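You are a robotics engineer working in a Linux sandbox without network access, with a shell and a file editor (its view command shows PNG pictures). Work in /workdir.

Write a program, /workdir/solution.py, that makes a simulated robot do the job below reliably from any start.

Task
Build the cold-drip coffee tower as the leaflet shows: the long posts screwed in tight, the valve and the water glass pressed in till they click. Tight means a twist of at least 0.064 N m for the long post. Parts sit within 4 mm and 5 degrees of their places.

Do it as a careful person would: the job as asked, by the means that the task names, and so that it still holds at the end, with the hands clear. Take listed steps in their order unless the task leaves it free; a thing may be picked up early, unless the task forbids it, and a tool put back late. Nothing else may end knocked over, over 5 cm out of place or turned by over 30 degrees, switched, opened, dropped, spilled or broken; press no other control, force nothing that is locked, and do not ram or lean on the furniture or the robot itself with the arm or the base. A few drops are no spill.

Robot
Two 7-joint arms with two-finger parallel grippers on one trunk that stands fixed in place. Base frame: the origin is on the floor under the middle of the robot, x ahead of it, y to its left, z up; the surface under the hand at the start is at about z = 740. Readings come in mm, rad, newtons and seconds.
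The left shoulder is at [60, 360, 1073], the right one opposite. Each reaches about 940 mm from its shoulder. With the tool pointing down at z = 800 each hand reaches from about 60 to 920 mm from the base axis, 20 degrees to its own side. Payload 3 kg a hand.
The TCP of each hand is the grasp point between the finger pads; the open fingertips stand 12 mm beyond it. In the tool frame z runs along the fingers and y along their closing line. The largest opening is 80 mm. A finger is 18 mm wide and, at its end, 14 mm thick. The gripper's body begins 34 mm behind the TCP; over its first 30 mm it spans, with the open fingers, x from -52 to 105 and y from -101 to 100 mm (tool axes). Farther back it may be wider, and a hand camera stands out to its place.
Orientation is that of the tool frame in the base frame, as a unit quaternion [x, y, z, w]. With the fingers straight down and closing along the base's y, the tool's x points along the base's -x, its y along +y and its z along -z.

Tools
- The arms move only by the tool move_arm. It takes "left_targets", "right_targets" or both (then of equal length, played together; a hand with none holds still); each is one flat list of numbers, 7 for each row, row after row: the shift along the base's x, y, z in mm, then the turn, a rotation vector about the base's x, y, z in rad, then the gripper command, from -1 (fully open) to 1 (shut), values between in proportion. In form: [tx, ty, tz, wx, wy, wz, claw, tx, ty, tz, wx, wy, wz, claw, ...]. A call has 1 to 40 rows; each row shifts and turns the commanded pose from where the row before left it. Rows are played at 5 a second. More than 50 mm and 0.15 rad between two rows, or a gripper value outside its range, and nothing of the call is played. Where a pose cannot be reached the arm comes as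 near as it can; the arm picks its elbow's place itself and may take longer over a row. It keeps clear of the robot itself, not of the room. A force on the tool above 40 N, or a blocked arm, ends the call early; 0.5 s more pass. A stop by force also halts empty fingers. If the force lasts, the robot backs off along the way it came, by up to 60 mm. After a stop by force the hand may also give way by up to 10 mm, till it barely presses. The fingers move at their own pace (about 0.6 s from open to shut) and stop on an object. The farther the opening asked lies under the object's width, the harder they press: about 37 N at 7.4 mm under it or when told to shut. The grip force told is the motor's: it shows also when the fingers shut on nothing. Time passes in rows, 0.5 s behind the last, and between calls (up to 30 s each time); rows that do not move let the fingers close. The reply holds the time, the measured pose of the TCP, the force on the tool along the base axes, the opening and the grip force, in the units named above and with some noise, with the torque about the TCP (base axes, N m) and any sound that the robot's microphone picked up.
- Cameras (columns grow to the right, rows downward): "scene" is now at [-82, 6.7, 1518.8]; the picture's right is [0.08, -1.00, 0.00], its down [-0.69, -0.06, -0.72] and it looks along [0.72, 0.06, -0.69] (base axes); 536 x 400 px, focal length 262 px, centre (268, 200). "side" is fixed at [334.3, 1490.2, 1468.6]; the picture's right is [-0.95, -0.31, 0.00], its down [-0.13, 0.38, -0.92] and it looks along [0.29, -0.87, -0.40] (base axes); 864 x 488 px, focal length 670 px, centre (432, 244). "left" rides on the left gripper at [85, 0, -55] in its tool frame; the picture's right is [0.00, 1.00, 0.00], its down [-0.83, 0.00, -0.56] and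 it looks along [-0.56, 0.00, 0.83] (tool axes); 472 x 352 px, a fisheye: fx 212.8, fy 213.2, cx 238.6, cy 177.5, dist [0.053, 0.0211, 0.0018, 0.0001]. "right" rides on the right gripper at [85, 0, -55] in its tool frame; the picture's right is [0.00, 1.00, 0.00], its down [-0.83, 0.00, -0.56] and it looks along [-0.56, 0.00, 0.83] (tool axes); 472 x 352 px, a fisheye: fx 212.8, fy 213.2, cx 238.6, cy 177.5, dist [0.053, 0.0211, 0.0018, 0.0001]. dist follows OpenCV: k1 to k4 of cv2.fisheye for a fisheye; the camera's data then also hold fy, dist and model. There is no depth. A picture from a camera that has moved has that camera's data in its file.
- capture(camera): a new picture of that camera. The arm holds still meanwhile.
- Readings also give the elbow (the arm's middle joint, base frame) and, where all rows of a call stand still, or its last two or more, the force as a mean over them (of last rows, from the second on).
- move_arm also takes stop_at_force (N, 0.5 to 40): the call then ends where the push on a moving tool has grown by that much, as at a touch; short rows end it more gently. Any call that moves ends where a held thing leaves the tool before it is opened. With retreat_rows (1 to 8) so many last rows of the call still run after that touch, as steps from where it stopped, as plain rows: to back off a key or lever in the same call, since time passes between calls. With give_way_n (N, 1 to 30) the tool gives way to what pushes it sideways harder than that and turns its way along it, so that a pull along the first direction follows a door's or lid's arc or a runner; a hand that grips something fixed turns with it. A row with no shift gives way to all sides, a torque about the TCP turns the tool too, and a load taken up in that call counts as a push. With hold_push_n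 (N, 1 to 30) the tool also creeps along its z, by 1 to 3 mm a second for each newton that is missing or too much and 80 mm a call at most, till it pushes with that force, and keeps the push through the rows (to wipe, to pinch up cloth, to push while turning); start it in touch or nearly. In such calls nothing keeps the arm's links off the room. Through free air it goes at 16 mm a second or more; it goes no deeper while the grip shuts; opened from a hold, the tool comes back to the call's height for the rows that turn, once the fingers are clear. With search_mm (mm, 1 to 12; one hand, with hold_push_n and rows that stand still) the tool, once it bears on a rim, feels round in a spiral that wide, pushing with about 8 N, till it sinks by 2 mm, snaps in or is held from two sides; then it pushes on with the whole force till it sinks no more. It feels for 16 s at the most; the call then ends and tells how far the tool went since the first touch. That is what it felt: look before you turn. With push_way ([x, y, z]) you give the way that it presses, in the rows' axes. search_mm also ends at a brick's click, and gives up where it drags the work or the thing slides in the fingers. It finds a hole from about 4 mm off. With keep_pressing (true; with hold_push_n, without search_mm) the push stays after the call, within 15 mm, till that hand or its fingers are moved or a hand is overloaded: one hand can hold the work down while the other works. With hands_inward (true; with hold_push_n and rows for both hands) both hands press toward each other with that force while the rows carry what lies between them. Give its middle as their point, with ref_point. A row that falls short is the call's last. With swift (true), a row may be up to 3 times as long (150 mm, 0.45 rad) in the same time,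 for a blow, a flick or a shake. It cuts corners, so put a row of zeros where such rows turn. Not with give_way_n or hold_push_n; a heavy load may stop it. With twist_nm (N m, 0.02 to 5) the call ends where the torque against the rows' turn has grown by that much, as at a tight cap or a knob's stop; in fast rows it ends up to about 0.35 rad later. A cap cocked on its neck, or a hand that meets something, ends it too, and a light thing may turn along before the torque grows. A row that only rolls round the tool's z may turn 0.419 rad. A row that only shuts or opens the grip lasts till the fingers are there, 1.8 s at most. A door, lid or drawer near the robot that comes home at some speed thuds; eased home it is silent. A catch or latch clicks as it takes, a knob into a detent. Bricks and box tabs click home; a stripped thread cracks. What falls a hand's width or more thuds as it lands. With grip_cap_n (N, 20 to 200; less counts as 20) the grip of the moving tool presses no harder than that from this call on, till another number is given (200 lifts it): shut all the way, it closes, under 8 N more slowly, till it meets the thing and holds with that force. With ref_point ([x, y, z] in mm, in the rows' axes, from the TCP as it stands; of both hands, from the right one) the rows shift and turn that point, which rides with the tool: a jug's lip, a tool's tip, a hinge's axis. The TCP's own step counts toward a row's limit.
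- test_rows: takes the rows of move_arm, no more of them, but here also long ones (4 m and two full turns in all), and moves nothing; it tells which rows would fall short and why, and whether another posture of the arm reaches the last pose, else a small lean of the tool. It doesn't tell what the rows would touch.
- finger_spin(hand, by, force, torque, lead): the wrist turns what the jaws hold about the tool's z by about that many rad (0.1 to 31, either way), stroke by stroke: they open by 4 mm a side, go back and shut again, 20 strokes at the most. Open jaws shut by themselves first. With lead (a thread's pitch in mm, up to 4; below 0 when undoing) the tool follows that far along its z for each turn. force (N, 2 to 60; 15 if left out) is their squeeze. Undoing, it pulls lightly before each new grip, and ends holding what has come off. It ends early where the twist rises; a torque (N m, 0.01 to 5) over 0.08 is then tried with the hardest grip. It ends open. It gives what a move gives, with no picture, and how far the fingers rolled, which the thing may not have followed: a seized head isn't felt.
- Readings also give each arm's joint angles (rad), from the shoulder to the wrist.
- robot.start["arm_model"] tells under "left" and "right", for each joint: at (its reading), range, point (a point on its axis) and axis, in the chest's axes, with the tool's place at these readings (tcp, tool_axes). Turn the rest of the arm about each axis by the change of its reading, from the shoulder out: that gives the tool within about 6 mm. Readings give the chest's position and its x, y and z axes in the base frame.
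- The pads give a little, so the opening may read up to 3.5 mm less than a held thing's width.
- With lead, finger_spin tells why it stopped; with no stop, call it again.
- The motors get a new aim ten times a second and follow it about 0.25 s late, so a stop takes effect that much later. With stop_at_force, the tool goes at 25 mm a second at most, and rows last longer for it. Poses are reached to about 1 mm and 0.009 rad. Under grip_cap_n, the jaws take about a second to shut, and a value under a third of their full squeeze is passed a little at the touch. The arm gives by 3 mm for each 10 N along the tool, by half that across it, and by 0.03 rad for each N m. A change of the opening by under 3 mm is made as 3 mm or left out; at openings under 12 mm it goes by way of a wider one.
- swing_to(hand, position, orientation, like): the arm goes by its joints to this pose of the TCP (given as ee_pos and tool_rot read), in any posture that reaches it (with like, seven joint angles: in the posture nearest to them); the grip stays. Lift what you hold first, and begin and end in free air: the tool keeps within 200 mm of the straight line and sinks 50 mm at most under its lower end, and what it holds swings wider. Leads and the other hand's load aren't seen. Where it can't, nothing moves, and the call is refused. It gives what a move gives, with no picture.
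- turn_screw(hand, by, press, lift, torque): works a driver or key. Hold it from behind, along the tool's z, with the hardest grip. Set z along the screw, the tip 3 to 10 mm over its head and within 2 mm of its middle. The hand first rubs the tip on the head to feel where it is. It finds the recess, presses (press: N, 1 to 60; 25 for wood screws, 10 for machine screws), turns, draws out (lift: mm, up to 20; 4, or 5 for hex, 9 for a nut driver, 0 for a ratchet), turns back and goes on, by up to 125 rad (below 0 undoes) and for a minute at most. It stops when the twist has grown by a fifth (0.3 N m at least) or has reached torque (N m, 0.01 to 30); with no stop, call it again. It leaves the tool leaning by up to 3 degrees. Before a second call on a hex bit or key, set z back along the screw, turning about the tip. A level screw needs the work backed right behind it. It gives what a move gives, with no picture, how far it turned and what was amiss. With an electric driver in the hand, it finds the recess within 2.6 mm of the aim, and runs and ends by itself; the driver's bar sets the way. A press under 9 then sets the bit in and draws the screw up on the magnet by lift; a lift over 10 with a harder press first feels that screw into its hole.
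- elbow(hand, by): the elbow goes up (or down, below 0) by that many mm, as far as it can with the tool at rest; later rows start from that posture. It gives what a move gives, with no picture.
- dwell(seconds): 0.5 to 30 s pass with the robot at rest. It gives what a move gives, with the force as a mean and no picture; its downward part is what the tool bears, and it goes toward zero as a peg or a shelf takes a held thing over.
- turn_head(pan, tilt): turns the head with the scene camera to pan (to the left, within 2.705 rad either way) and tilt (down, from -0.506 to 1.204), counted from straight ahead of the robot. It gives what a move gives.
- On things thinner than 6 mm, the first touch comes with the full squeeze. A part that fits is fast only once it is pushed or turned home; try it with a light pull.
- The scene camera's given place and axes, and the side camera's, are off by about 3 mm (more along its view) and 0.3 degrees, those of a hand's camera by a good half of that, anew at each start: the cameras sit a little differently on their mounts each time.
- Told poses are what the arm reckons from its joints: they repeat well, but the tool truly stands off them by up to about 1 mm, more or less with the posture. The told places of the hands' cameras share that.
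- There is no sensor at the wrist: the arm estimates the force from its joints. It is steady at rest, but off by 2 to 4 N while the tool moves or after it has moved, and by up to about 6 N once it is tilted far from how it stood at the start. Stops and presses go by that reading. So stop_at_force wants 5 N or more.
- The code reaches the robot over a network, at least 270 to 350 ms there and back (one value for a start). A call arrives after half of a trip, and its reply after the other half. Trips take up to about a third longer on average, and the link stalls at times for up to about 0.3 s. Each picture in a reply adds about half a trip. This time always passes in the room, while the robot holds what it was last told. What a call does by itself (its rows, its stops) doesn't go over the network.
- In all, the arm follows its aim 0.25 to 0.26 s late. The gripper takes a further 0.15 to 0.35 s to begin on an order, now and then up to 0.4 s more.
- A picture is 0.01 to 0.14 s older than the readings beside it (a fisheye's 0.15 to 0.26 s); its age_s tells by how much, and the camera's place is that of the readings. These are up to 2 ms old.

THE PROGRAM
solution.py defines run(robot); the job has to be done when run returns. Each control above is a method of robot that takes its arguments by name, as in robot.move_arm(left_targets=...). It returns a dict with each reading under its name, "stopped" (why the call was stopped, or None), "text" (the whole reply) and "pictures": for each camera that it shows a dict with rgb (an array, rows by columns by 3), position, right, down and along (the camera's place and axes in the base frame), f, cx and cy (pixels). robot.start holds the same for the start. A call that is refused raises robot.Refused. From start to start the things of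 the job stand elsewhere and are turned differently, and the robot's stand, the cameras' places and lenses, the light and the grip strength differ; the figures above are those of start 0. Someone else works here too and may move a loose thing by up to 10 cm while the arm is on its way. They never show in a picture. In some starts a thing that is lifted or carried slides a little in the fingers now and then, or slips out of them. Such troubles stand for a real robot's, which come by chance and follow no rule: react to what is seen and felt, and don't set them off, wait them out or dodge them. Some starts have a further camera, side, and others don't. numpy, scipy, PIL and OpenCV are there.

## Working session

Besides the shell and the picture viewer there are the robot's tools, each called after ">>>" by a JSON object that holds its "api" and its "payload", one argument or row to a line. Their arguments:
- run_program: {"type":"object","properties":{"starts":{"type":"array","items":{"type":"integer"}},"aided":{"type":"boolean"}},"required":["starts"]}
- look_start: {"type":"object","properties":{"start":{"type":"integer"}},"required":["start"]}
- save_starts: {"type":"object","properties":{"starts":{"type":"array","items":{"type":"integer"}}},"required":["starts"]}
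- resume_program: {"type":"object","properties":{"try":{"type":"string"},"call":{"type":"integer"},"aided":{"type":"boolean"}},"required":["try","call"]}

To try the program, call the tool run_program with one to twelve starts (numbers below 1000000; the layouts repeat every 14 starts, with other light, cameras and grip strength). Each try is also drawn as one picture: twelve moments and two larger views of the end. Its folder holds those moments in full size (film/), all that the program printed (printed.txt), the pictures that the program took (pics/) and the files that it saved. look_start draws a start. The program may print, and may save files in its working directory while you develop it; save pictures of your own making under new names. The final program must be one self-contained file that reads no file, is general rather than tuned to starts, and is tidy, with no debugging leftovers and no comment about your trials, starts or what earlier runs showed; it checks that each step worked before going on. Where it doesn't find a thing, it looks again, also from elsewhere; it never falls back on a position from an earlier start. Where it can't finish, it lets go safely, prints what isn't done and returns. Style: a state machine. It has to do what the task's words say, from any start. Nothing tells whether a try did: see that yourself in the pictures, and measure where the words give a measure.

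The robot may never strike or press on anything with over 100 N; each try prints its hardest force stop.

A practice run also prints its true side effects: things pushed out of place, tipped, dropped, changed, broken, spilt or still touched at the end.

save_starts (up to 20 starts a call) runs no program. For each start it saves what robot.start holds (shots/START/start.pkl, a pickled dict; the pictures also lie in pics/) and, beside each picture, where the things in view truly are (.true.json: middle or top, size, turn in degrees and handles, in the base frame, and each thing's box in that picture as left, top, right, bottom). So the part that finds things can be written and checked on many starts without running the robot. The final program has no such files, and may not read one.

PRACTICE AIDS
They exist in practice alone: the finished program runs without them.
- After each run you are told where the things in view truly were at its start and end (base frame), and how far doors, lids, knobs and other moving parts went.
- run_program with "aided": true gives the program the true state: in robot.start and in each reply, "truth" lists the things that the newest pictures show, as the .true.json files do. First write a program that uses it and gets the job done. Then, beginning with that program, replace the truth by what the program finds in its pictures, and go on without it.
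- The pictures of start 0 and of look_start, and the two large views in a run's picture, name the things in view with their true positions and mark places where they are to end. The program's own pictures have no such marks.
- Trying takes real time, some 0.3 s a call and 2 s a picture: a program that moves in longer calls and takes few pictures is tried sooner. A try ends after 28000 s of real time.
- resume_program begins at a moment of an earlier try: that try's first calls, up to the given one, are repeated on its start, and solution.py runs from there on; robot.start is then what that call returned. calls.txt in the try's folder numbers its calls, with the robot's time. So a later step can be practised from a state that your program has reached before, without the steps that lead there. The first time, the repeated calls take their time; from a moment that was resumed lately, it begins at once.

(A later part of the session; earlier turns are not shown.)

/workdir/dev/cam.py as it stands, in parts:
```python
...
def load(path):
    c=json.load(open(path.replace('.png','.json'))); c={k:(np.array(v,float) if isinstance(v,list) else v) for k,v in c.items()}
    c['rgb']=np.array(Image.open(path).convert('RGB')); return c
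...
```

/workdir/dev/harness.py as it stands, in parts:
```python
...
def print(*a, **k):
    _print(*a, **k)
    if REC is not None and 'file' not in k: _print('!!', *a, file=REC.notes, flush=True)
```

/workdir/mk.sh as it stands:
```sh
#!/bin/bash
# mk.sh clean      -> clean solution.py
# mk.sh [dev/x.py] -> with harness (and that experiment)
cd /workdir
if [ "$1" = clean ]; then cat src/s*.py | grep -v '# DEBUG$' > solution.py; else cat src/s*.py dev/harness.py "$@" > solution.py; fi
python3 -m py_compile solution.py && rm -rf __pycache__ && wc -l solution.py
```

```bash
cd /workdir; cat src/s8_job.py
```

```text
# ------------------------------------------------------------------------------------------------ the job

PATIENCE = 10


class Groping:
    """Where a seat may truly be, against where it was seen, as tries at it fail."""

    def __init__(self, play, turns):
        errors = np.random.default_rng(0).normal(size=(900, 3)) * np.resize([1, 1, 2], (900, 1)) * (0.5 + 0.4 * play)
        self.poses = frame(errors * [1, 1, 0], turn(Z, errors[:, 2] / 62 * turns))
        self.play, self.marks, self.chance, self.best = play, circle_of_three(0) * np.array(turns), np.ones(900), np.eye(4)
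        self.catches = np.array([self.caught(T) for T in self.poses])

    def caught(self, T):
        return norm((place(self.poses, self.marks) - place(T, self.marks))[..., :2], axis=-1).max(-1) < self.play

    def rule_out(self, T):
        self.chance[self.caught(T)] *= 0.15
        self.best = self.poses[(self.catches @ self.chance).argmax()]


class Job:
    """The state machine: each state is a method that gives the next one."""

    def __init__(self, robot):
        self.hands, self.world = [Hand(robot, side) for side in ('right', 'left')], World()
        self.hand, self.name, self.hold, self.target, self.seating = self.hands[0], 'base', None, None, False
        self.stroke = None
        self.troubles, self.moves, self.turned = Counter(), Counter(), {}
        self.unforeseen, self.down = LOOSE_PARTS[1:], Z

    def run(self, state):
        while state:
            try:
                save_state(self, state)  # DEBUG
                state = state()
            except Trouble as trouble:
                print(f'{self.name}: {trouble}')
                self.troubles[self.name] += 1
                state = self.recover if self.troubles[self.name] < PATIENCE + 3 else self.give_up

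    def use(self, hand):
        for other in self.hands:
            if other is not hand:
                other.park(self.world.others())
        self.hand = hand or self.hand

    def nearest_hand(self, point):
        return min(self.hands, key=lambda hand: norm(hand.arm.shoulder - point))

    def look(self):
        """Takes a picture with the working hand and finds its load in it."""
        hand, view = self.hand, self.hand.look()
        downs, self.down = np.array([self.down, -hand.T[2, :3]]), -hand.T[2, :3]
        if hand.load:
            if hand.gap < SHUT_GAP:
                raise Trouble('it has slipped out')
            thing = fit_held(hand.held, view, self.world.others(), downs)
            note('load', (inv(hand.T) @ thing.T)[:3, 3] - hand.load.T[:3, 3], np.degrees(angle_between(thing.axis, hand.held.axis)), 'gap', hand.gap, against_truth(thing)) if against_truth(thing) or norm(thing.middle - hand.held.middle) > 1 else None  # DEBUG
            hand.load, view.held = thing.at(inv(hand.T) @ thing.T), [thing]
        return view

    def lost(self, why):
        """Puts the part's place in doubt, so that it will be looked for."""
        self.hand.load = None
        self.world.doubt(self.name)
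        self.turned.pop(self.name, None)
        return Trouble(why)

    def toll(self, places):
        """Loads are carried low and well within the table's front edge."""
        within = (places - self.world.table.T[:3, 3]) @ self.world.table.T[:3, 0]
        return np.maximum(places[..., 2] - TABLE_Z - 70, 0) / 30 + np.interp(within, [0, 20, 60], [60, 4, 0])

    def back_off(self, distance=60):
        """Draws the empty hand back along its fingers, or else upwards."""
        hand, T, things = self.hand, self.hand.aim, self.world.others()
        ways = np.array([backed(T, distance), raised(backed(T, distance / 2), distance / 2), raised(T, distance)])
        room = np.min([room_at(T + share * (ways - T), hand.balls(), things, 5) for share in (0.2, 0.4, 0.7, 1)], 0)
        hand.move(ways[(np.where(hand.arm.postures(ways, hand.q)[1] < np.inf, room, -99) - [0, 1, 1.5]).argmax()], 15)

    def widest_gap(self, tool, width):
        """The opening that leaves as much room between the fingers as round them."""
        plays = np.array([PLAY, 11, 15, 22])
        gaps = np.minimum(width + plays, FULL_GAP)
        poses = np.array([backed(tool, back) for back in (0, 15, 30, 50)])
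        room = [room_at(poses, hand_balls(round(gap)), self.world.others(self.name), 12).min() for gap in gaps]
        return gaps[np.minimum(plays / 2, room).argmax()]

    def let_go(self):
        hand = self.hand
        self.world.put(hand.held)
        hand.grip(self.widest_gap(hand.T, max(self.hold.width, hand.gap)))
        hand.load = None
        self.back_off()

    def survey(self):
        """Looks over the whole table, from further places if something is missing."""
        unknown, views = [Thing('unknown', Model(Block((0, -800, 0), (800, 800, 160))), frame((480, 0, TABLE_Z)))], []
        for x, ys in ((700, (120, 380)), (620, (20, 260)), (760, (220, 500))):
            for hand in self.hands:
                for y in ys:
                    views += hand.scan(np.array([x, y * hand.arm.outward, 0]), unknown)
                hand.park(unknown)
                balance([view for view in views if view.eye is hand.eye])
            if not self.world.understand(views):
                break
        check_truth(self.world)  # DEBUG
        return self.draw_base if self.world.table else self.give_up

    def draw_base(self):
        """Draws the base a little nearer by its recess, if its holes are too far off."""
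        shift, hold = plan_base(self.world, self.hands)
        note('shift', shift, hold.cost)  # DEBUG
        if norm(shift) == 0 or not hold.hand or self.moves['base']:
            return self.choose
        self.use(hold.hand)
        hand, start = self.hand, self.world['base'].T
        hand.set_gap(hold.width + PLAY)
        hand.travel(raised(hold.tool, 60), self.world.others())
        self.world.refit_tower([self.look()])
        tool = self.world['base'].T @ inv(start) @ hold.tool
        hand.move(raised(tool, 12), 20)
        hand.move(tool, 3, stop_at_force=8)
        if hand.near(tool, 3):
            self.moves['base'] += 1
            hand.move(frame(shift + 4 * unit(shift)) @ tool, 5, stop_at_force=25)
            hand.move(frame(-3 * unit(shift)) @ hand.T, 5)
        self.world.set_base(frame((hand.T - tool)[:3, 3]) @ self.world['base'].T)
        hand.move(raised(hand.T, 90), 25)
        base, views = self.world['base'], [self.look()]
        base, sureness = best_pose(base, *guesses(BASE, base.middle, 0), views, self.world.others('base'), flat=True)
        note('base', sureness, base.middle - self.world['base'].middle)  # DEBUG
        if sureness < SURE:
            return self.survey
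        self.world.set_base(base.T)
        return self.choose

    def choose(self):
        """Plans the next step of the leaflet, or a move that makes room for it or for a later one."""
        world, left = self.world, [name for name in STEPS if name not in self.world.built]
        if not left or max(self.troubles.values(), default=0) >= PATIENCE:
            return self.finish
        for self.name in left:
            if self.name not in world.things and (self.name == left[0] or self.troubles[self.name] < 3):
                return self.search
        self.name = name = left[0]
        if name in self.turned:
            return self.reach_post
        while world.built and self.unforeseen:
            if state := self.foresee(self.unforeseen[0]):
                return state
            self.unforeseen.pop(0)
        seat = world.seat(name)
        self.hold, self.target = plan(world, self.hands, world[name], seat, world.others(name))
        self.seating = self.target is seat
        note('plan', name, describe(self.hold), 'seat' if self.seating else self.target.middle)  # DEBUG
        if state := self.grasp if self.hold.hand else self.make_room(name):
            return state
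        self.troubles[name] += 2
        raise self.lost('no hand can get at it')

    def plan_aside(self, name, without=(), shun=None):
        world = self.world
        return plan(world, self.hands, world[name], world.seat(name), world.others(name, *without), world.later(name), shun)

    def take_on(self, name, hold, target):
        """Makes moving a part aside the next thing to do, if there is a hold for that."""
        if not hold.hand or self.moves[name] > 5:
            return None
        note('aside', name, describe(hold), target.middle)  # DEBUG
        self.name, self.hold, self.target, self.seating = name, hold, target, False
        self.moves[name] += 1
        return self.grasp

    def foresee(self, name):
        """Plans to move a part now if the tower would be in the way of getting it later."""
        world = self.world
        if name not in world.things:
            return None
        cost = plan(world, self.hands, world[name], world.seat(name), world.later(name))[0].cost
        note('foresee', name, cost) if cost > 6 else None  # DEBUG
        if cost < 10:
            return None
        hold, target = self.plan_aside(name)
        if hold.cost < cost - 2:
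            return self.take_on(name, hold, target)
        return self.make_room(name) if cost == np.inf else None

    def make_room(self, name):
        """Plans something for a part that no hand can get at. Each way is only tried if those before it are barred."""
        world, spot = self.world, self.world[name].middle
        loose = [thing for thing in world.others(name, *world.built) if thing.name in LOOSE_PARTS]
        loose = sorted(loose, key=lambda thing: norm(thing.middle - spot))[:3]
        return (self.clear_away((other for other in loose if self.plan_aside(name, [other.name])[0].hand), spot)
                or self.take_stroke(name)
                or self.clear_away((other for other in loose if norm(other.middle - spot) < 150), spot)
                or self.put_off(name))

    def clear_away(self, neighbours, spot):
        """Plans to take one of these away from a spot."""
        for other in neighbours:
            if state := self.take_on(other.name, *self.plan_aside(other.name, shun=spot)):
                return state
        return None

    def take_stroke(self, name):
        """Plans to roll or drag a part to where it can be held."""
        world, thing = self.world, self.world[name]
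        self.stroke = self.moves[name] < PATIENCE and (plan_rolling(self.nearest_hand(thing.middle), thing, world.others(name))
                                                       or plan_dragging(world, self.hands, thing))
        if not self.stroke:
            return None
        self.name = name
        self.moves[name] += 1
        return self.nudge

    def put_off(self, name):
        """Leaves a fallen post till the others of its kind, which are just like it, are out of the way."""
        world, fallen = self.world, self.world[name]
        last = world.things.get([other for other in STEPS if PARTS[other] is fallen.model][-1], fallen)
        if last.axis[2] < fallen.axis[2] + 0.1:
            return None
        world.put(fallen.at(last.T))
        world.put(last.at(fallen.T))
        return self.choose

    def nudge(self):
        """Shifts a part with the fingertips, and then looks for it."""
        world, name, before = self.world, self.name, self.world[self.name]
        self.use(self.stroke.hand)
        hand, poses = self.hand, self.stroke.poses
        hand.tried.append(poses[0])
        hand.set_gap(PLAY)
        hand.travel(backed(poses[0], 65), world.others())
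        self.follow([self.look()])
        poses = frame((world[name].middle - before.middle) * [1, 1, 0]) @ poses
        hand.feel(raised(backed(poses[0], 12), 6))
        hand.move(poses[0], 2, stop_at_force=25)
        if self.stroke.presses:
            hand.lower(14, 5)
            poses = raised(poses, (hand.aim - poses[0])[2, 3] - 3)
        hand.play(poses, rest=2, stop_at_force=25)
        note('nudged', (hand.T - poses[-1])[:3, 3], self.stroke.shift, REC.last[hand.side + '_contact_force'])  # DEBUG
        hand.move(raised(hand.T, 10), 2)
        world.put(before.at(frame(self.stroke.shift) @ world[name].T))
        self.back_off()
        world.doubt(name)
        return self.search

    def search(self):
        """Looks for a part: first where it was thought to be or where the hand is, then all over the table."""
        world, name, views = self.world, self.name, []
        first = world.doubted[name].middle if name in world.doubted else self.hand.T[:3, 3]
        points = [first] + sorted(grid([680], [-380, -130, 130, 380], [0]), key=lambda point: norm(point - first))
        for point in points:
            self.use(self.nearest_hand(point) if views else self.hand)
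            views += self.hand.scan(point, world.others() + list(world.doubted.values()))
            if views and not world.find([name], views, least=SURE + 0.08 * (point is not points[-1])):
                note('found', world.debug[-1])  # DEBUG
                check_truth(world, name)  # DEBUG
                return self.found
        self.troubles[name] += 2
        raise Trouble('it is nowhere to be seen')

    def found(self):
        """Goes on with a part that has been found, which may be in its seat after all."""
        world, name = self.world, self.name
        off = world[name].middle - world.seat(name).middle
        if name == list(STEPS)[len(world.built)] and world[name].axis[2] > 0.998 and norm(off[:2]) < 3:
            if name in LONG_POSTS and off[2] < THREAD + 3:
                self.turned[name] = FREE_RUN
            elif name not in DISCS and not STEPS[name].clicks and off[2] < 4.5:
                return self.accept
        return self.choose

    def follow(self, views):
        """Makes sure that the part still lies much as it did."""
        world, name = self.world, self.name
        before = world[name]
        sureness = world.follow(name, views, 0.1 + 0.05 * self.troubles[name])
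        if sureness < SURE - 0.08:
            raise self.lost('it is no longer there')
        if norm(world[name].middle - before.middle) > 6 or angle_between(world[name].axis, before.axis) > 0.2:
            raise self.lost('it lies otherwise than it did')

    def grasp(self):
        """Goes to the part, looking as it gets nearer, and shuts the fingers on it."""
        world, name, hold = self.world, self.name, self.hold
        self.use(hold.hand)
        hand, grip, tool, views = self.hand, inv(hold.part) @ hold.tool, hold.tool, []
        hand.tried.append(tool)
        hand.set_gap(self.widest_gap(tool, hold.width))
        hand.travel(backed(tool, 70), self.world.others())
        for back in (35, 15):
            views.append(self.look())
            self.follow(views)
            part = alike(world[name].T, PARTS[name], hold.part)
            tool = part @ grip
            hand.feel(backed(tool, back))
        hand.move(tool, 4, stop_at_force=8)
        if not hand.near(tool, 4):
            raise Trouble('the fingers met something')
        self.look()
        load = world[name].at(frame((inv(tool) @ hand.T)[1, 3] * Y) @ inv(hand.T) @ part)
        at = (inv(tool) @ hand.T)[:3, 3]  # DEBUG
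        hand.grip(hold.width + 3)
        hand.grip(0)
        note('gap', hand.gap - hold.width, at)  # DEBUG
        if not -5 < hand.gap - hold.width < 3:
            hand.grip(hold.width + PLAY)
            raise self.lost('the fingers did not close on it as they should')
        hand.load = load
        del world.things[name]
        return self.lift

    def lift(self):
        """Raises the load well clear of what is round it, further if it has slid down in the fingers."""
        hand = self.hand
        for margin in (15, 5, 5):
            stopped = hand.move(raised(hand.aim, rise(hand.held, self.world.others()) + margin), 10)
            view = self.look()
            if stopped:
                raise Trouble(stopped)
            if rise(hand.held, self.world.others()) < 12:
                break
        held = view.held.pop()
        hand.load = held.at(inv(hand.T) @ right_way_round(held, [view], self.world.others(), 0.1).T)
        return self.carry

    def carry(self):
        """Takes the load to a little above where it goes."""
        hand, things = self.hand, self.world.others()
        hold = plan_setting(hand, self.target, things)
        note('setting', describe(hold))  # DEBUG
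        if not hold.hand:
            return self.find_rest
        self.target = self.target.at(hold.part)
        hand.tried.append(hold.tool)
        hand.travel(raised(hold.tool, rise(self.target, things) + 22), things, self.toll)
        return self.insert if self.seating else self.lay

    def find_rest(self):
        """Chooses a place to lay the load down: so that it rests, or else in any way."""
        hand, things = self.hand, self.world.others()
        self.moves[self.name] += 1
        failed = None if self.seating else self.target.middle
        for shun, rests in ((failed, None), (None, None), (None, {slant: slant for slant in range(0, 181, 15)})):
            stops = [stop for stop, _ in resting_places(self.world, hand.held, things, [hand], shun, rests)]
            costs = [plan_setting(hand, stop, things).cost for stop in stops]
            if min(costs, default=np.inf) < np.inf and self.moves[self.name] < 2 * PATIENCE:
                self.target, self.seating = stops[np.argmin(costs)], False
                return self.carry
        return self.give_up

    def lay(self):
        """Sets the load down on a flat top."""
        hand = self.hand
        self.look()
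        hand.feel(raised(alike(self.target.T, self.target.model, hand.held.T) @ inv(hand.load.T), 6))
        hand.lower(25, 5)
        self.let_go()
        self.world.doubt(self.name)
        return self.search

    def insert(self):
        """Lowers the load into its seat. Where it meets a rim, it tries the likeliest spot that is left."""
        hand, name, step, views = self.hand, self.name, STEPS[self.name], []
        for height in (rise(self.target, self.world.others()), step.depth + 6):
            views.append(self.look())
            seat = alike(self.world.true_seat(name, views), PARTS[name], hand.held.T)
            hand.feel(raised(seat @ inv(hand.load.T), height))
        self.target, groping, hand.heard = self.target.at(seat), Groping(step.play, name in DISCS), ''
        force, entry = (11, 7) if name in DISCS else (7, 3.5)
        for _ in range(16):
            hand.feel(raised(seat @ groping.best @ inv(hand.load.T), step.depth + 4))
            touched = hand.lower(step.depth + 14, force)
            note('peck', groping.best[:2, 3], np.degrees(groping.best[1, 0]), '->', (inv(seat) @ hand.held.T)[:3, 3], touched)  # DEBUG
            if touched and self.height() < step.depth - entry:
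                return self.press
            groping.rule_out(inv(seat) @ hand.held.T)
            hand.move(raised(hand.aim, max(step.depth + 5 - self.height(), 5)), 5)
            self.look()
        raise Trouble('it does not go in')

    def height(self):
        """How high the load is above its seat."""
        return (self.hand.held.T - self.target.T)[2, 3]

    def home(self, slack):
        """Whether the load has clicked or, if it is not one that clicks, is down to within some slack."""
        if STEPS[self.name].clicks:
            return 'snap' in self.hand.heard
        return self.height() < slack + THREAD * (self.name in LONG_POSTS)

    def press(self):
        """Pushes the load, which has entered its seat, home."""
        hand, step = self.hand, STEPS[self.name]
        for force in (30, 34, 37) if step.clicks else (12, 18):
            if not self.home(2.5):
                hand.lower(self.height() + 20, force)
                hand.move(raised(hand.T, 0.5))
                note('press', self.height())  # DEBUG
        if not self.home(max(3.5, 0.3 * step.depth)):
            raise Trouble('it does not go home')
        if self.name in LONG_POSTS:
            self.turned[self.name] = 0
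            return self.reach_post
        self.let_go()
        return self.accept if step.clicks else self.check

    def reach_post(self):
        """Brings a hand straight above a long post that stands in its hole."""
        world, name, hand = self.world, self.name, self.hand
        if hand.load:
            world.set_base(frame((hand.held.T - world.seat(name).T)[:3, 3]) @ world['base'].T)
            if angle_between(hand.T[:3, 2], -Z) < 0.05 and norm((hand.T - hand.held.T)[:2, 3]) < 4:
                hand.load = None
                world.put(world.seat(name))
                return self.screw
            self.let_go()
        world.put(world.seat(name))
        hold = plan_screwing(self.hands, world[name], world.others(name))
        if not hold.hand:
            raise Trouble('no hand can get above it')
        self.use(hold.hand)
        self.hand.set_gap(34)
        self.hand.travel(raised(hold.tool, 50), self.world.others())
        world.refit_tower([self.look()])
        world.put(world.seat(name))
        self.hand.feel(frame(world[name].T[:3, 3] - hold.part[:3, 3]) @ hold.tool)
        return self.screw

    def wind_back(self):
        """Opens the fingers round the post and rolls the hand back as far as it goes."""
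        hand = self.hand
        hand.grip(28)
        hand.roll(hand.roll_room()[0])
        hand.move(frame(self.world[self.name].T[:3, 3] + SCREW_GRIP * Z, axes(-Z, hand.T[:3, 0])), 5)

    def screw(self):
        """Turns a long post down, stroke by stroke, as far as it surely runs free."""
        hand, name = self.hand, self.name
        while self.turned[name] < FREE_RUN - 0.3:
            self.wind_back()
            hand.grip(0)
            if abs(hand.gap - 14) > 3:
                hand.grip(28)
                raise self.lost('it is not between the fingers')
            angle = hand.roll(min(hand.roll_room()[1], FREE_RUN - self.turned[name]), 0.3, PITCH)
            self.turned[name] += angle
            note('stroke', angle, hand.T[:3, 3] - self.world[name].T[:3, 3]) if norm((hand.T - self.world[name].T)[:2, 3]) > 1.5 or angle < 2 else None  # DEBUG
            if angle < 0.2:
                raise Trouble('the hand cannot turn it')
        return self.tighten

    def tighten(self):
        """Turns a long post on till its twist rises, and then again to see that it goes no further."""
        hand, name = self.hand, self.name
        for _ in range(8):
            self.wind_back()
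            reply = hand.call('finger_spin', hand=hand.side, by=4, force=20, torque=TIGHT, lead=PITCH)
            hand.set_gap(hand.gap)
            self.turned[name] += reply['fingers rolled']
            note('spin', reply['fingers rolled'], self.turned[name], reply['strokes'], hand.T[:3, 3] - self.world[name].T[:3, 3])  # DEBUG
            self.world.set_base(frame((hand.T - self.world[name].T)[:3, 3]) @ self.world['base'].T)
            self.world.put(self.world.seat(name))
            if 'twist' in (reply['stopped'] or '') and reply['fingers rolled'] < 0.6:
                self.back_off()
                return self.accept
        raise self.lost('it does not get tight')

    def check(self):
        """Looks whether a part sits in its seat, and if in doubt from all round."""
        world, name, hand = self.world, self.name, self.hand
        if world.sits(name, [self.look()]) or world.sits(name, hand.scan(world['base'].middle, self.world.others())):
            return self.accept
        raise self.lost('it is not in its seat')

    def accept(self):
        """Counts a part as built."""
        world, name = self.world, self.name
        world.built.append(name)
        world.put(world.seat(name))
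        for hand in self.hands:
            hand.tried.clear()
        if name in LONG_POSTS:
            world.refit_tower([self.look()])
        check_truth(world, name)  # DEBUG
        return self.choose

    def recover(self):
        """Gets the hand free after a step has gone wrong. A load is tried once more and then laid down."""
        hand = self.hand
        if hand.load and hand.gap < SHUT_GAP:
            self.lost('it has slipped out')
        if hand.load:
            hand.move(raised(hand.aim, rise(hand.held, self.world.others())), 10)
            self.look()
            again = self.seating and self.troubles[self.name] % 2 and self.troubles[self.name] < PATIENCE
            return self.carry if again else self.find_rest
        if not self.world.table:
            return self.survey if self.troubles[self.name] < 3 else self.give_up
        if self.name in self.turned:
            hand.grip(28)
        if room_at(hand.T[None], hand.balls(), self.world.others())[0] < 20:
            self.back_off(40)
        return self.choose

    def finish(self):
        self.use(None)
        return self.report

    def give_up(self):
        """Sets down what is held, right where the hand is, and draws the hands back as far as that works."""
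        with suppress(Trouble):
            if self.hand.load:
                for _ in range(10):
                    if self.hand.lower(50, 5):
                        break
                self.let_go()
            if self.world.table:
                self.use(None)
        return self.report

    def report(self):
        left = [name for name in STEPS if name not in self.world.built]
        print('Not done: ' + ', '.join(left) if left else 'The tower is built.')


def run(robot):
    robot = Recorder(robot)  # DEBUG
    if resume(robot): return  # DEBUG
    job = Job(robot)
    job.run(job.survey)
```

```bash
cd /workdir; cat dev/case.py | head -60; ./py - <<'EOF'
import pickle
log = pickle.load(open('/workdir/runs/035_start87/log.pkl','rb'))
print(type(log), len(log))
for i in range(43,50):
    e = log[i]
    print(i, type(e), e.keys() if hasattr(e,'keys') else [type(x) for x in e])
    break
EOF
```

```text
from render import *
def at_call(d, n, log=None, st=None):
    """(job as of the state in which call n was made, view of call n, truth list)"""
    st = st or load_states('/workdir/runs/' + d); log = log or LOG(d)
    job = revive([s for s in st if s[0] < n][-1][2]); h = job.hand
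    gap = next(log[i][2][h.side + '_finger_gap'] for i in range(n, 0, -1) if log[i][0] != 'capture')
    r = log[n][2]; tt = r.get('truth'); tt = (tt['things'] if isinstance(tt, dict) else tt) or []
    return job, View(r['pictures'][h.side], h.eye, gap), tt
<class 'tuple'> 3Traceback (most recent call last):
  File "<stdin>", line 5, in <module>
IndexError: tuple index out of range
```

```bash
cd /workdir; ./py - <<'EOF'
from case import *
log = LOG('035_start87')
for i in range(44,50):
    c, a, r = log[i]
    print(i, c, {k:(v if not isinstance(v,list) else len(v)//7) for k,v in a.items()})
    if c!='capture':
        print('   ', r['stopped'], r['left_ee_pos'], r['left_contact_force'], r['left_finger_gap'], r['left_grip_force'])
print(log[47][2]['text'][:1500])
EOF
```

```text
44 move_arm {'left_targets': 5, 'stop_at_force': 8}
    None [593.7, -16.7, 816.3] [0.4, -2.9, -2.1] 61.9 0.0
45 capture {'camera': 'left'}
46 move_arm {'left_targets': 1}
    None [593.7, -16.7, 816.4] [0.4, -3.0, -2.1] 43.0 0.0
47 move_arm {'left_targets': 1}
    stopped in row 1 (left hand): the force on the tool passed its limit at 40 N (the readings are from after the stop); the commanded pose is now the measured one [593.8, -16.4, 817.6] [-1.8, -1.7, -1.7] 38.1 44.4
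48 move_arm {'left_targets': 1}
    None [593.8, -16.4, 817.7] [-2.1, -1.9, -2.0] 38.1 43.6
49 move_arm {'left_targets': 4}
    None [593.8, -16.5, 841.9] [1.2, -1.1, -1.1] 38.1 44.1
time: 105.0
left_ee_pos: [593.8, -16.4, 817.6]
left_tool_rot: [0.988, -0.042, 0.101, 0.106]
left_contact_force: [-1.8, -1.7, -1.7]
left_mean force: [-0.47, -2.04, -0.26]
left_moment: [0.52, -0.26, 0.03]
left_finger_gap: 38.1
left_grip_force: 44.4
left_joint angles: [0.183, 0.668, 0.393, 1.99, -0.49, 0.276, -2.306]
left_elbow: [306.0, 281.9, 1274.1]
right_ee_pos: [439.9, -550.2, 1022.3]
right_tool_rot: [-0.001, 1.0, 0.002, -0.002]
right_contact_force: [0.1, -0.8, -0.3]
right_mean force: [-0.16, -0.35, 0.02]
right_moment: [-0.03, 0.14, -0.12]
right_finger_gap: 80.1
right_grip_force: 0.1
right_joint angles: [-0.147, -0.321, -0.312, 2.532, -0.12, 0.923, -0.372]
right_elbow: [31.1, -381.1, 1398.0]
left joints allow a turn about the tool's z of: [1.745, -5.411]
chest position: [-0.1, -0.2, 1073.0]
chest axes: [[1.0, 0.0, 0.0001], [0.0, 1.0, 0.0002], [-0.0001, -0.0002, 1.0]]
head pan, tilt: [0.042, 0.759]
stops so far: 1, the hardest at 40 N
stopped in row 1 (left hand): the force on the tool passed its limit at 40 N (the readings are from after the stop); the commanded pose is now the measured one
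```

```bash
cd /workdir; ./mk.sh clean; grep -n "DEBUG\|note(\|check_truth\|against_truth\|save_state\|Recorder\|resume(\|open(\|pickle\|truth" solution.py; python3 dev/undef.py; cp solution.py v/solution_036.py; head -40 solution.py; awk 'length>130' solution.py | wc -l
```

```text
2239 solution.py
unused local ranges in surface
unused local k in surface
undefined self in top
unused local kind in genexpr
unused local around in best_views
unused local rim in slide
unused local band in slide
unused local covers in find_fixtures
unused local eye in find_fixtures
unused local radii in room_at
unused local free in find_way
unused local rim in resting_places
unused local margin in resting_places
unused local laid in resting_places
unused local holes in plan_base
unused local things in back_off
unused local poses in widest_gap
attrs? set()
"""Builds the cold-drip coffee tower.

The hand cameras find the parts by fitting models of them to the pictures. A planner picks a grip that
suits both where a part lies and where it goes, and lays the part down in between if there is none.
A state machine takes the leaflet's steps in turn and checks each before the next. Units: mm, rad, N.
"""
import math
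from collections import Counter
from contextlib import suppress
from functools import cache, cached_property
from itertools import combinations, pairwise, product
from operator import itemgetter
from typing import NamedTuple

import cv2
import numpy as np
from numpy.linalg import inv, norm
from scipy.ndimage import distance_transform_edt, grey_dilation
from scipy.sparse.csgraph import dijkstra
from scipy.spatial.transform import Rotation

# ---------------------------------------------------------------------------------------------- geometry

X, Y, Z = np.eye(3)


def unit(v):
    v = np.asarray(v, float)
    return v / np.maximum(norm(v, axis=-1, keepdims=True), 1e-12)


def mul(R, v):
    return (R @ np.asarray(v, float)[..., None])[..., 0]


def turn(axis, angle):
    """Rotation matrices about one unit axis, for an array of angles."""
    k = np.array([[0, -axis[2], axis[1]], [axis[2], 0, -axis[0]], [-axis[1], axis[0], 0]])
    angle = np.asarray(angle, float)[..., None, None]
    return np.eye(3) + np.sin(angle) * k + (1 - np.cos(angle)) * (k @ k)
0
```

>>> {"api": "run_program", "payload": {
  "starts": [106,107,108,109,110,111,112,113,114,115],
  "aided": false
}}

```text
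start 106: the program ran to its end; ended at 1109 s after 488 calls; force stops 0; side effects: none; picture: runs/036_start106/film.png
truly, at the start (base frame, mm): tower base middle [737.0, -3.0, 749.0], turned -90.0 degrees; cup shelf middle [803.0, 386.0, 773.0], turned -90.0 degrees; top shelf middle [806.0, -372.0, 774.0], turned -102.0 degrees; short post middle [751.0, 247.0, 795.0], turned -90.0 degrees; short post middle [806.0, 247.0, 795.0], turned -90.0 degrees; short post middle [861.0, 247.0, 795.0], turned -90.0 degrees; coffee flask middle [672.0, -202.0, 786.0], turned -34.0 degrees; grounds cup middle [676.0, -290.0, 785.0], turned -102.0 degrees; drip screen middle [615.0, -343.0, 767.0], turned -99.0 degrees; walnut lid middle [630.0, 232.0, 764.0], turned -141.0 degrees; long post middle [683.0, 442.0, 819.0], turned -90.0 degrees; long post middle [683.0, 382.0, 819.0], turned -90.0 degrees; long post middle [683.0, 322.0, 819.0], turned -90.0 degrees; drip valve middle [616.0, -106.0, 752.0], turned 36.0 degrees; water glass middle [915.0, -232.0, 779.0], turned -163.0 degrees; post board middle [763.0, 337.0, 754.0], turned -90.0 degrees
truly, at the end (base frame, mm): tower base middle [703.0, -24.0, 749.0], turned -98.0 degrees; cup shelf middle [702.0, -23.0, 881.0], turned -98.0 degrees; top shelf middle [703.0, -22.0, 962.0], turned -98.0 degrees; short post middle [641.0, -14.0, 919.0], turned -124.0 degrees; short post middle [725.0, -80.0, 919.0], turned -138.0 degrees; short post middle [741.0, 26.0, 919.0], turned -119.0 degrees; coffee flask middle [702.0, -24.0, 787.0], turned 1.0 degrees; grounds cup middle [702.0, -23.0, 867.0], turned -80.0 degrees; drip screen middle [702.0, -22.0, 901.0], turned -102.0 degrees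; walnut lid middle [703.0, -22.0, 1066.0], turned -175.0 degrees; long post middle [764.0, -33.0, 815.0], turned -134.0 degrees; long post middle [664.0, -72.0, 815.0], turned -151.0 degrees; long post middle [680.0, 34.0, 815.0], turned -137.0 degrees; drip valve middle [703.0, -23.0, 962.0], turned 156.0 degrees; water glass middle [703.0, -23.0, 1019.0], turned 113.0 degrees
water glass: it lies otherwise than it did
The tower is built.

start 107: the program ran to its end; ended at 1045 s after 470 calls; force stops 0; side effects: none; picture: runs/036_start107/film.png
truly, at the start (base frame, mm): tower base middle [746.0, 101.0, 749.0], turned -72.0 degrees; cup shelf middle [797.0, 415.0, 773.0], turned -92.0 degrees; top shelf middle [832.0, -278.0, 774.0], turned -82.0 degrees; short post middle [741.0, 278.0, 795.0], turned -92.0 degrees; short post middle [796.0, 277.0, 795.0], turned -92.0 degrees; short post middle [851.0, 275.0, 795.0], turned -92.0 degrees; coffee flask middle [660.0, -149.0, 786.0], turned -91.0 degrees; grounds cup middle [577.0, -289.0, 766.0], turned 82.0 degrees; drip screen middle [637.0, -376.0, 763.0], turned -22.0 degrees; walnut lid middle [591.0, 211.0, 754.0], turned 118.0 degrees; long post middle [679.0, 476.0, 819.0], turned -92.0 degrees; long post middle [677.0, 416.0, 819.0], turned -92.0 degrees; long post middle [675.0, 356.0, 819.0], turned -92.0 degrees; drip valve middle [561.0, -35.0, 752.0], turned -166.0 degrees; water glass middle [873.0, -113.0, 779.0], turned 11.0 degrees; glassware board middle [771.0, -239.0, 769.0], turned -82.0 degrees
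truly, at the end (base frame, mm): tower base middle [743.0, 103.0, 749.0], turned -71.0 degrees; cup shelf middle [742.0, 104.0, 881.0], turned -71.0 degrees; top shelf middle [742.0, 104.0, 962.0], turned -72.0 degrees; short post middle [754.0, 165.0, 919.0], turned -96.0 degrees; short post middle [683.0, 84.0, 919.0], turned -126.0 degrees; short post middle [789.0, 63.0, 919.0], turned -90.0 degrees; coffee flask middle [743.0, 104.0, 787.0], turned -89.0 degrees; grounds cup middle [742.0, 103.0, 867.0], turned 98.0 degrees; drip screen middle [742.0, 104.0, 901.0], turned 145.0 degrees; walnut lid middle [741.0, 103.0, 1066.0], turned 97.0 degrees; long post middle [731.0, 43.0, 815.0], turned -158.0 degrees; long post middle [696.0, 144.0, 815.0], turned -127.0 degrees; long post middle [802.0, 123.0, 815.0], turned -64.0 degrees; drip valve middle [742.0, 104.0, 962.0], turned 61.0 degrees; water glass middle [742.0, 104.0, 1019.0], turned -47.0 degrees
water glass: it lies otherwise than it did
The tower is built.

start 108: the program ran to its end; ended at 1094 s after 484 calls; force stops 0; side effects: none; picture: runs/036_start108/film.png
truly, at the start (base frame, mm): tower base middle [690.0, 67.0, 749.0], turned -97.0 degrees; cup shelf middle [759.0, 438.0, 773.0], turned -88.0 degrees; top shelf middle [822.0, -308.0, 774.0], turned -93.0 degrees; short post middle [712.0, 298.0, 795.0], turned -88.0 degrees; short post middle [767.0, 300.0, 795.0], turned -88.0 degrees; short post middle [822.0, 302.0, 795.0], turned -88.0 degrees; coffee flask middle [903.0, -154.0, 786.0], turned -131.0 degrees; grounds cup middle [571.0, -225.0, 766.0], turned 92.0 degrees; drip screen middle [603.0, -379.0, 762.0], turned -140.0 degrees; walnut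 lid middle [592.0, 202.0, 754.0], turned -92.0 degrees; long post middle [637.0, 491.0, 819.0], turned -88.0 degrees; long post middle [639.0, 431.0, 819.0], turned -88.0 degrees; long post middle [641.0, 371.0, 819.0], turned -88.0 degrees; drip valve middle [812.0, -174.0, 762.0], turned 30.0 degrees; water glass middle [639.0, -84.0, 769.0], turned 170.0 degrees; post board middle [721.0, 388.0, 754.0], turned -88.0 degrees
truly, at the end (base frame, mm): tower base middle [691.0, 67.0, 749.0], turned -98.0 degrees; cup shelf middle [691.0, 68.0, 881.0], turned -97.0 degrees; top shelf middle [692.0, 67.0, 962.0], turned -97.0 degrees; short post middle [629.0, 75.0, 919.0], turned -105.0 degrees; short post middle [715.0, 10.0, 919.0], turned -74.0 degrees; short post middle [729.0, 117.0, 919.0], turned -88.0 degrees; coffee flask middle [691.0, 67.0, 787.0], turned -114.0 degrees; grounds cup middle [690.0, 67.0, 867.0], turned 135.0 degrees; drip screen middle [691.0, 67.0, 901.0], turned -162.0 degrees; walnut lid middle [691.0, 67.0, 1066.0], turned -45.0 degrees; long post middle [752.0, 59.0, 815.0], turned -83.0 degrees; long post middle [653.0, 18.0, 815.0], turned -108.0 degrees; long post middle [668.0, 125.0, 815.0], turned -103.0 degrees; drip valve middle [692.0, 67.0, 962.0], turned -41.0 degrees; water glass middle [692.0, 67.0, 1019.0], turned -172.0 degrees; post board middle [721.0, 388.0, 754.0], turned -88.0 degrees
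The tower is built.

start 109: the program ran to its end; ended at 1124 s after 506 calls; force stops 0; side effects: none; picture: runs/036_start109/film.png
truly, at the start (base frame, mm): tower base middle [734.0, -13.0, 749.0], turned -74.0 degrees; cup shelf middle [805.0, 375.0, 773.0], turned -88.0 degrees; top shelf middle [820.0, -343.0, 774.0], turned -76.0 degrees; short post middle [757.0, 235.0, 795.0], turned -88.0 degrees; short post middle [812.0, 237.0, 795.0], turned -88.0 degrees; short post middle [867.0, 238.0, 795.0], turned -88.0 degrees; coffee flask middle [591.0, -180.0, 779.0], turned -112.0 degrees; grounds cup middle [676.0, -410.0, 783.0], turned -87.0 degrees; drip screen middle [680.0, -492.0, 757.0], turned 166.0 degrees; walnut lid middle [720.0, 166.0, 759.0], turned 101.0 degrees; long post middle [683.0, 428.0, 819.0], turned -88.0 degrees; long post middle [685.0, 368.0, 819.0], turned -88.0 degrees; long post middle [687.0, 308.0, 819.0], turned -88.0 degrees; drip valve middle [707.0, -120.0, 751.0], turned -57.0 degrees; water glass middle [862.0, -202.0, 778.0], turned -36.0 degrees; glassware board middle [755.0, -311.0, 769.0], turned -76.0 degrees
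truly, at the end (base frame, mm): tower base middle [706.0, 3.0, 749.0], turned -77.0 degrees; cup shelf middle [706.0, 3.0, 881.0], turned -77.0 degrees; top shelf middle [706.0, 3.0, 962.0], turned -77.0 degrees; short post middle [724.0, 62.0, 919.0], turned -116.0 degrees; short post middle [645.0, -11.0, 919.0], turned -98.0 degrees; short post middle [748.0, -42.0, 919.0], turned -113.0 degrees; coffee flask middle [707.0, 4.0, 787.0], turned -71.0 degrees; grounds cup middle [706.0, 3.0, 867.0], turned -60.0 degrees; drip screen middle [706.0, 4.0, 901.0], turned -136.0 degrees; walnut lid middle [706.0, 2.0, 1066.0], turned 105.0 degrees; long post middle [688.0, -56.0, 815.0], turned -103.0 degrees; long post middle [664.0, 49.0, 815.0], turned -120.0 degrees; long post middle [766.0, 17.0, 815.0], turned -142.0 degrees; drip valve middle [706.0, 3.0, 962.0], turned 178.0 degrees; water glass middle [706.0, 3.0, 1019.0], turned 177.0 degrees
short post 2: it has slipped out
The tower is built.

start 110: the program ran to its end; ended at 1124 s after 510 calls; force stops 0; side effects: none; picture: runs/036_start110/film.png
truly, at the start (base frame, mm): tower base middle [746.0, 50.0, 749.0], turned -109.0 degrees; cup shelf middle [799.0, 421.0, 773.0], turned -91.0 degrees; top shelf middle [792.0, -297.0, 774.0], turned -94.0 degrees; short post middle [744.0, 284.0, 795.0], turned -91.0 degrees; short post middle [799.0, 283.0, 795.0], turned -91.0 degrees; short post middle [854.0, 282.0, 795.0], turned -91.0 degrees; coffee flask middle [646.0, -131.0, 786.0], turned 31.0 degrees; grounds cup middle [650.0, -235.0, 785.0], turned -94.0 degrees; drip screen middle [635.0, -389.0, 762.0], turned 85.0 degrees; walnut lid middle [620.0, 264.0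, 764.0], turned -3.0 degrees; long post middle [680.0, 480.0, 819.0], turned -91.0 degrees; long post middle [679.0, 420.0, 819.0], turned -91.0 degrees; long post middle [678.0, 360.0, 819.0], turned -91.0 degrees; drip valve middle [776.0, -80.0, 752.0], turned -68.0 degrees; water glass middle [887.0, -136.0, 778.0], turned -110.0 degrees
truly, at the end (base frame, mm): tower base middle [722.0, 70.0, 749.0], turned -109.0 degrees; cup shelf middle [723.0, 71.0, 881.0], turned -109.0 degrees; top shelf middle [724.0, 71.0, 962.0], turned -109.0 degrees; short post middle [665.0, 91.0, 919.0], turned -106.0 degrees; short post middle [736.0, 10.0, 919.0], turned -129.0 degrees; short post middle [770.0, 112.0, 919.0], turned -107.0 degrees; coffee flask middle [723.0, 70.0, 787.0], turned 48.0 degrees; grounds cup middle [723.0, 72.0, 867.0], turned -22.0 degrees; drip screen middle [724.0, 72.0, 901.0], turned -174.0 degrees; walnut lid middle [725.0, 72.0, 1066.0], turned -40.0 degrees; long post middle [781.0, 50.0, 815.0], turned -177.0 degrees; long post middle [676.0, 29.0, 815.0], turned -139.0 degrees; long post middle [710.0, 131.0, 815.0], turned -131.0 degrees; drip valve middle [724.0, 71.0, 962.0], turned -124.0 degrees; water glass middle [725.0, 71.0, 1019.0], turned -157.0 degrees
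The tower is built.

start 111: the program ran to its end; ended at 1087 s after 479 calls; force stops 0; side effects: none; picture: runs/036_start111/film.png
truly, at the start (base frame, mm): tower base middle [778.0, 92.0, 749.0], turned -110.0 degrees; cup shelf middle [810.0, 426.0, 773.0], turned -92.0 degrees; top shelf middle [815.0, -276.0, 774.0], turned -92.0 degrees; short post middle [752.0, 290.0, 795.0], turned -92.0 degrees; short post middle [807.0, 288.0, 795.0], turned -92.0 degrees; short post middle [862.0, 286.0, 795.0], turned -92.0 degrees; coffee flask middle [632.0, -131.0, 786.0], turned -68.0 degrees; grounds cup middle [676.0, -314.0, 783.0], turned -100.0 degrees; drip screen middle [720.0, -401.0, 757.0], turned 74.0 degrees; walnut lid middle [635.0, 297.0, 764.0], turned -180.0 degrees; long post middle [692.0, 488.0, 819.0], turned -92.0 degrees; long post middle [690.0, 428.0, 819.0], turned -92.0 degrees; long post middle [687.0, 368.0, 819.0], turned -92.0 degrees; drip valve middle [698.0, -71.0, 751.0], turned -78.0 degrees; water glass middle [852.0, -9.0, 769.0], turned -87.0 degrees; glassware board middle [762.0, -226.0, 769.0], turned -92.0 degrees
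truly, at the end (base frame, mm): tower base middle [736.0, 105.0, 749.0], turned -112.0 degrees; cup shelf middle [737.0, 106.0, 881.0], turned -111.0 degrees; top shelf middle [737.0, 106.0, 962.0], turned -111.0 degrees; short post middle [679.0, 128.0, 919.0], turned -117.0 degrees; short post middle [746.0, 44.0, 919.0], turned -110.0 degrees; short post middle [785.0, 145.0, 919.0], turned -117.0 degrees; coffee flask middle [736.0, 105.0, 787.0], turned -38.0 degrees; grounds cup middle [737.0, 107.0, 867.0], turned 158.0 degrees; drip screen middle [738.0, 107.0, 901.0], turned -22.0 degrees; walnut lid middle [738.0, 106.0, 1066.0], turned -135.0 degrees; long post middle [794.0, 82.0, 815.0], turned -73.0 degrees; long post middle [688.0, 67.0, 815.0], turned -147.0 degrees; long post middle [727.0, 167.0, 815.0], turned -126.0 degrees; drip valve middle [737.0, 106.0, 962.0], turned 77.0 degrees; water glass middle [737.0, 106.0, 1019.0], turned 145.0 degrees
long post 2: it has slipped out
The tower is built.

start 112: the program ran to its end; ended at 1060 s after 488 calls; force stops 0; side effects: none; picture: runs/036_start112/film.png
truly, at the start (base frame, mm): tower base middle [706.0, 111.0, 749.0], turned -90.0 degrees; cup shelf middle [816.0, 497.0, 773.0], turned -85.0 degrees; top shelf middle [785.0, -235.0, 774.0], turned -90.0 degrees; short post middle [776.0, 354.0, 795.0], turned -85.0 degrees; short post middle [831.0, 359.0, 795.0], turned -85.0 degrees; short post middle [886.0, 364.0, 795.0], turned -85.0 degrees; coffee flask middle [640.0, -36.0, 782.0], turned 27.0 degrees; grounds cup middle [640.0, -183.0, 785.0], turned -90.0 degrees; drip screen middle [609.0, -334.0, 764.0], turned 106.0 degrees; walnut lid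 middle [652.0, 259.0, 754.0], turned 118.0 degrees; long post middle [692.0, 542.0, 819.0], turned -85.0 degrees; long post middle [697.0, 483.0, 819.0], turned -85.0 degrees; long post middle [702.0, 423.0, 819.0], turned -85.0 degrees; drip valve middle [710.0, -11.0, 752.0], turned 164.0 degrees; water glass middle [783.0, -8.0, 771.0], turned 104.0 degrees; glassware board middle [730.0, -188.0, 769.0], turned -90.0 degrees
truly, at the end (base frame, mm): tower base middle [707.0, 111.0, 749.0], turned -92.0 degrees; cup shelf middle [706.0, 112.0, 881.0], turned -92.0 degrees; top shelf middle [706.0, 111.0, 962.0], turned -92.0 degrees; short post middle [739.0, 165.0, 919.0], turned -115.0 degrees; short post middle [644.0, 114.0, 919.0], turned -141.0 degrees; short post middle [735.0, 57.0, 919.0], turned -133.0 degrees; coffee flask middle [707.0, 111.0, 787.0], turned 19.0 degrees; grounds cup middle [705.0, 111.0, 867.0], turned -103.0 degrees; drip screen middle [705.0, 112.0, 901.0], turned -146.0 degrees; walnut lid middle [707.0, 111.0, 1066.0], turned 132.0 degrees; long post middle [674.0, 59.0, 815.0], turned -160.0 degrees; long post middle [677.0, 166.0, 815.0], turned -120.0 degrees; long post middle [769.0, 109.0, 815.0], turned -110.0 degrees; drip valve middle [706.0, 111.0, 962.0], turned 79.0 degrees; water glass middle [706.0, 111.0, 1019.0], turned 48.0 degrees
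lid: it lies otherwise than it did
The tower is built.

start 113: the program ran to its end; ended at 1015 s after 468 calls; force stops 0; side effects: none; picture: runs/036_start113/film.png
truly, at the start (base frame, mm): tower base middle [734.0, 75.0, 749.0], turned -100.0 degrees; cup shelf middle [768.0, 442.0, 773.0], turned -85.0 degrees; top shelf middle [766.0, -318.0, 774.0], turned -90.0 degrees; short post middle [729.0, 299.0, 795.0], turned -85.0 degrees; short post middle [784.0, 304.0, 795.0], turned -85.0 degrees; short post middle [838.0, 309.0, 795.0], turned -85.0 degrees; coffee flask middle [654.0, -169.0, 786.0], turned 83.0 degrees; grounds cup middle [618.0, -439.0, 773.0], turned 69.0 degrees; drip screen middle [592.0, -339.0, 767.0], turned 87.0 degrees; walnut lid middle [648.0, 226.0, 760.0], turned 112.0 degrees; long post middle [643.0, 487.0, 819.0], turned -85.0 degrees; long post middle [649.0, 428.0, 819.0], turned -85.0 degrees; long post middle [654.0, 368.0, 819.0], turned -85.0 degrees; drip valve middle [774.0, -62.0, 752.0], turned -172.0 degrees; water glass middle [923.0, -144.0, 769.0], turned -33.0 degrees; glassware board middle [711.0, -271.0, 769.0], turned -90.0 degrees
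truly, at the end (base frame, mm): tower base middle [725.0, 85.0, 749.0], turned -98.0 degrees; cup shelf middle [725.0, 86.0, 881.0], turned -99.0 degrees; top shelf middle [726.0, 85.0, 962.0], turned 141.0 degrees; short post middle [664.0, 95.0, 919.0], turned -109.0 degrees; short post middle [748.0, 28.0, 919.0], turned -123.0 degrees; short post middle [764.0, 134.0, 919.0], turned -83.0 degrees; coffee flask middle [724.0, 85.0, 787.0], turned 103.0 degrees; grounds cup middle [725.0, 86.0, 867.0], turned 117.0 degrees; drip screen middle [726.0, 86.0, 901.0], turned 134.0 degrees; walnut lid middle [727.0, 85.0, 1066.0], turned 117.0 degrees; long post middle [786.0, 76.0, 815.0], turned -153.0 degrees; long post middle [686.0, 36.0, 815.0], turned -133.0 degrees; long post middle [702.0, 143.0, 815.0], turned -119.0 degrees; drip valve middle [726.0, 85.0, 962.0], turned -115.0 degrees; water glass middle [726.0, 85.0, 1019.0], turned -54.0 degrees; post board middle [732.0, 390.0, 754.0], turned -85.0 degrees
The tower is built.

start 114: the program ran to its end; ended at 1065 s after 504 calls; force stops 0; side effects: none; picture: runs/036_start114/film.png
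truly, at the start (base frame, mm): tower base middle [777.0, 51.0, 749.0], turned -70.0 degrees; cup shelf middle [850.0, 377.0, 773.0], turned -88.0 degrees; top shelf middle [871.0, -324.0, 774.0], turned -85.0 degrees; short post middle [802.0, 237.0, 795.0], turned -88.0 degrees; short post middle [857.0, 239.0, 795.0], turned -88.0 degrees; short post middle [912.0, 240.0, 795.0], turned -88.0 degrees; coffee flask middle [722.0, -136.0, 782.0], turned 94.0 degrees; grounds cup middle [625.0, -263.0, 767.0], turned 101.0 degrees; drip screen middle [738.0, -436.0, 764.0], turned -19.0 degrees; walnut lid middle [745.0, 204.0, 764.0], turned 99.0 degrees; long post middle [729.0, 430.0, 819.0], turned -88.0 degrees; long post middle [730.0, 370.0, 819.0], turned -88.0 degrees; long post middle [732.0, 310.0, 819.0], turned -88.0 degrees; drip valve middle [899.0, -224.0, 762.0], turned -110.0 degrees; water glass middle [792.0, -117.0, 771.0], turned 66.0 degrees; glassware board middle [812.0, -282.0, 769.0], turned -85.0 degrees
truly, at the end (base frame, mm): tower base middle [739.0, 72.0, 749.0], turned -68.0 degrees; cup shelf middle [740.0, 72.0, 881.0], turned -68.0 degrees; top shelf middle [741.0, 72.0, 962.0], turned -68.0 degrees; short post middle [749.0, 134.0, 919.0], turned -94.0 degrees; short post middle [682.0, 49.0, 919.0], turned -133.0 degrees; short post middle [789.0, 34.0, 919.0], turned -97.0 degrees; coffee flask middle [739.0, 72.0, 787.0], turned 112.0 degrees; grounds cup middle [740.0, 71.0, 867.0], turned -83.0 degrees; drip screen middle [741.0, 72.0, 901.0], turned 49.0 degrees; walnut lid middle [742.0, 72.0, 1066.0], turned 108.0 degrees; long post middle [731.0, 10.0, 815.0], turned -141.0 degrees; long post middle [690.0,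 110.0, 815.0], turned -80.0 degrees; long post middle [796.0, 95.0, 815.0], turned -78.0 degrees; drip valve middle [741.0, 72.0, 962.0], turned -30.0 degrees; water glass middle [741.0, 72.0, 1019.0], turned 12.0 degrees
drip screen: it has slipped out
The tower is built.

start 115: the program ran to its end; ended at 1078 s after 477 calls; force stops 0; side effects: none; picture: runs/036_start115/film.png
truly, at the start (base frame, mm): tower base middle [735.0, 122.0, 749.0], turned -102.0 degrees; cup shelf middle [812.0, 469.0, 773.0], turned -93.0 degrees; top shelf middle [802.0, -226.0, 774.0], turned -92.0 degrees; short post middle [754.0, 333.0, 795.0], turned -93.0 degrees; short post middle [809.0, 330.0, 795.0], turned -93.0 degrees; short post middle [863.0, 328.0, 795.0], turned -93.0 degrees; coffee flask middle [599.0, -23.0, 782.0], turned 166.0 degrees; grounds cup middle [620.0, -234.0, 783.0], turned 85.0 degrees; drip screen middle [661.0, -365.0, 757.0], turned 74.0 degrees; walnut lid middle [889.0, 264.0, 760.0], turned -26.0 degrees; long post middle [694.0, 530.0, 819.0], turned -93.0 degrees; long post middle [692.0, 470.0, 819.0], turned -93.0 degrees; long post middle [689.0, 411.0, 819.0], turned -93.0 degrees; drip valve middle [577.0, 120.0, 752.0], turned -148.0 degrees; water glass middle [810.0, -47.0, 779.0], turned -75.0 degrees; glassware board middle [748.0, -177.0, 769.0], turned -92.0 degrees
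truly, at the end (base frame, mm): tower base middle [736.0, 123.0, 749.0], turned -103.0 degrees; cup shelf middle [736.0, 123.0, 881.0], turned -103.0 degrees; top shelf middle [737.0, 124.0, 962.0], turned -103.0 degrees; short post middle [676.0, 138.0, 919.0], turned -103.0 degrees; short post middle [754.0, 63.0, 919.0], turned -103.0 degrees; short post middle [779.0, 168.0, 919.0], turned -111.0 degrees; coffee flask middle [735.0, 124.0, 787.0], turned -169.0 degrees; grounds cup middle [736.0, 123.0, 867.0], turned -34.0 degrees; drip screen middle [737.0, 124.0, 901.0], turned -28.0 degrees; walnut lid middle [737.0, 122.0, 1066.0], turned -56.0 degrees; long post middle [796.0, 109.0, 815.0], turned -97.0 degrees; long post middle [693.0, 78.0, 815.0], turned -118.0 degrees; long post middle [718.0, 183.0, 815.0], turned -94.0 degrees; drip valve middle [737.0, 123.0, 962.0], turned 149.0 degrees; water glass middle [737.0, 123.0, 1019.0], turned -90.0 degrees; post board middle [770.0, 422.0, 754.0], turned -93.0 degrees
The tower is built.
```

```bash
cd /workdir; cmp solution.py v/solution_036.py && echo same; ls runs/036_start106 runs/036_start106/film; for s in 106 107 108 109 110 111 112 113 114 115; do echo $s $(cat runs/036_start$s/printed.txt | tr '\n' '|'); done
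```

```text
same
runs/036_start106:
calls.txt
film
film.png
pics
printed.txt
solution.py

runs/036_start106/film:
00_0s.png
01_22s.png
02_89s.png
03_125s.png
04_172s.png
05_242s.png
06_319s.png
07_469s.png
08_583s.png
09_725s.png
10_1012s.png
11_1109s.png
106 water glass: it lies otherwise than it did|The tower is built.|
107 water glass: it lies otherwise than it did|The tower is built.|
108 The tower is built.|
109 short post 2: it has slipped out|The tower is built.|
110 The tower is built.|
111 long post 2: it has slipped out|The tower is built.|
112 lid: it lies otherwise than it did|The tower is built.|
113 The tower is built.|
114 drip screen: it has slipped out|The tower is built.|
115 The tower is built.|
```

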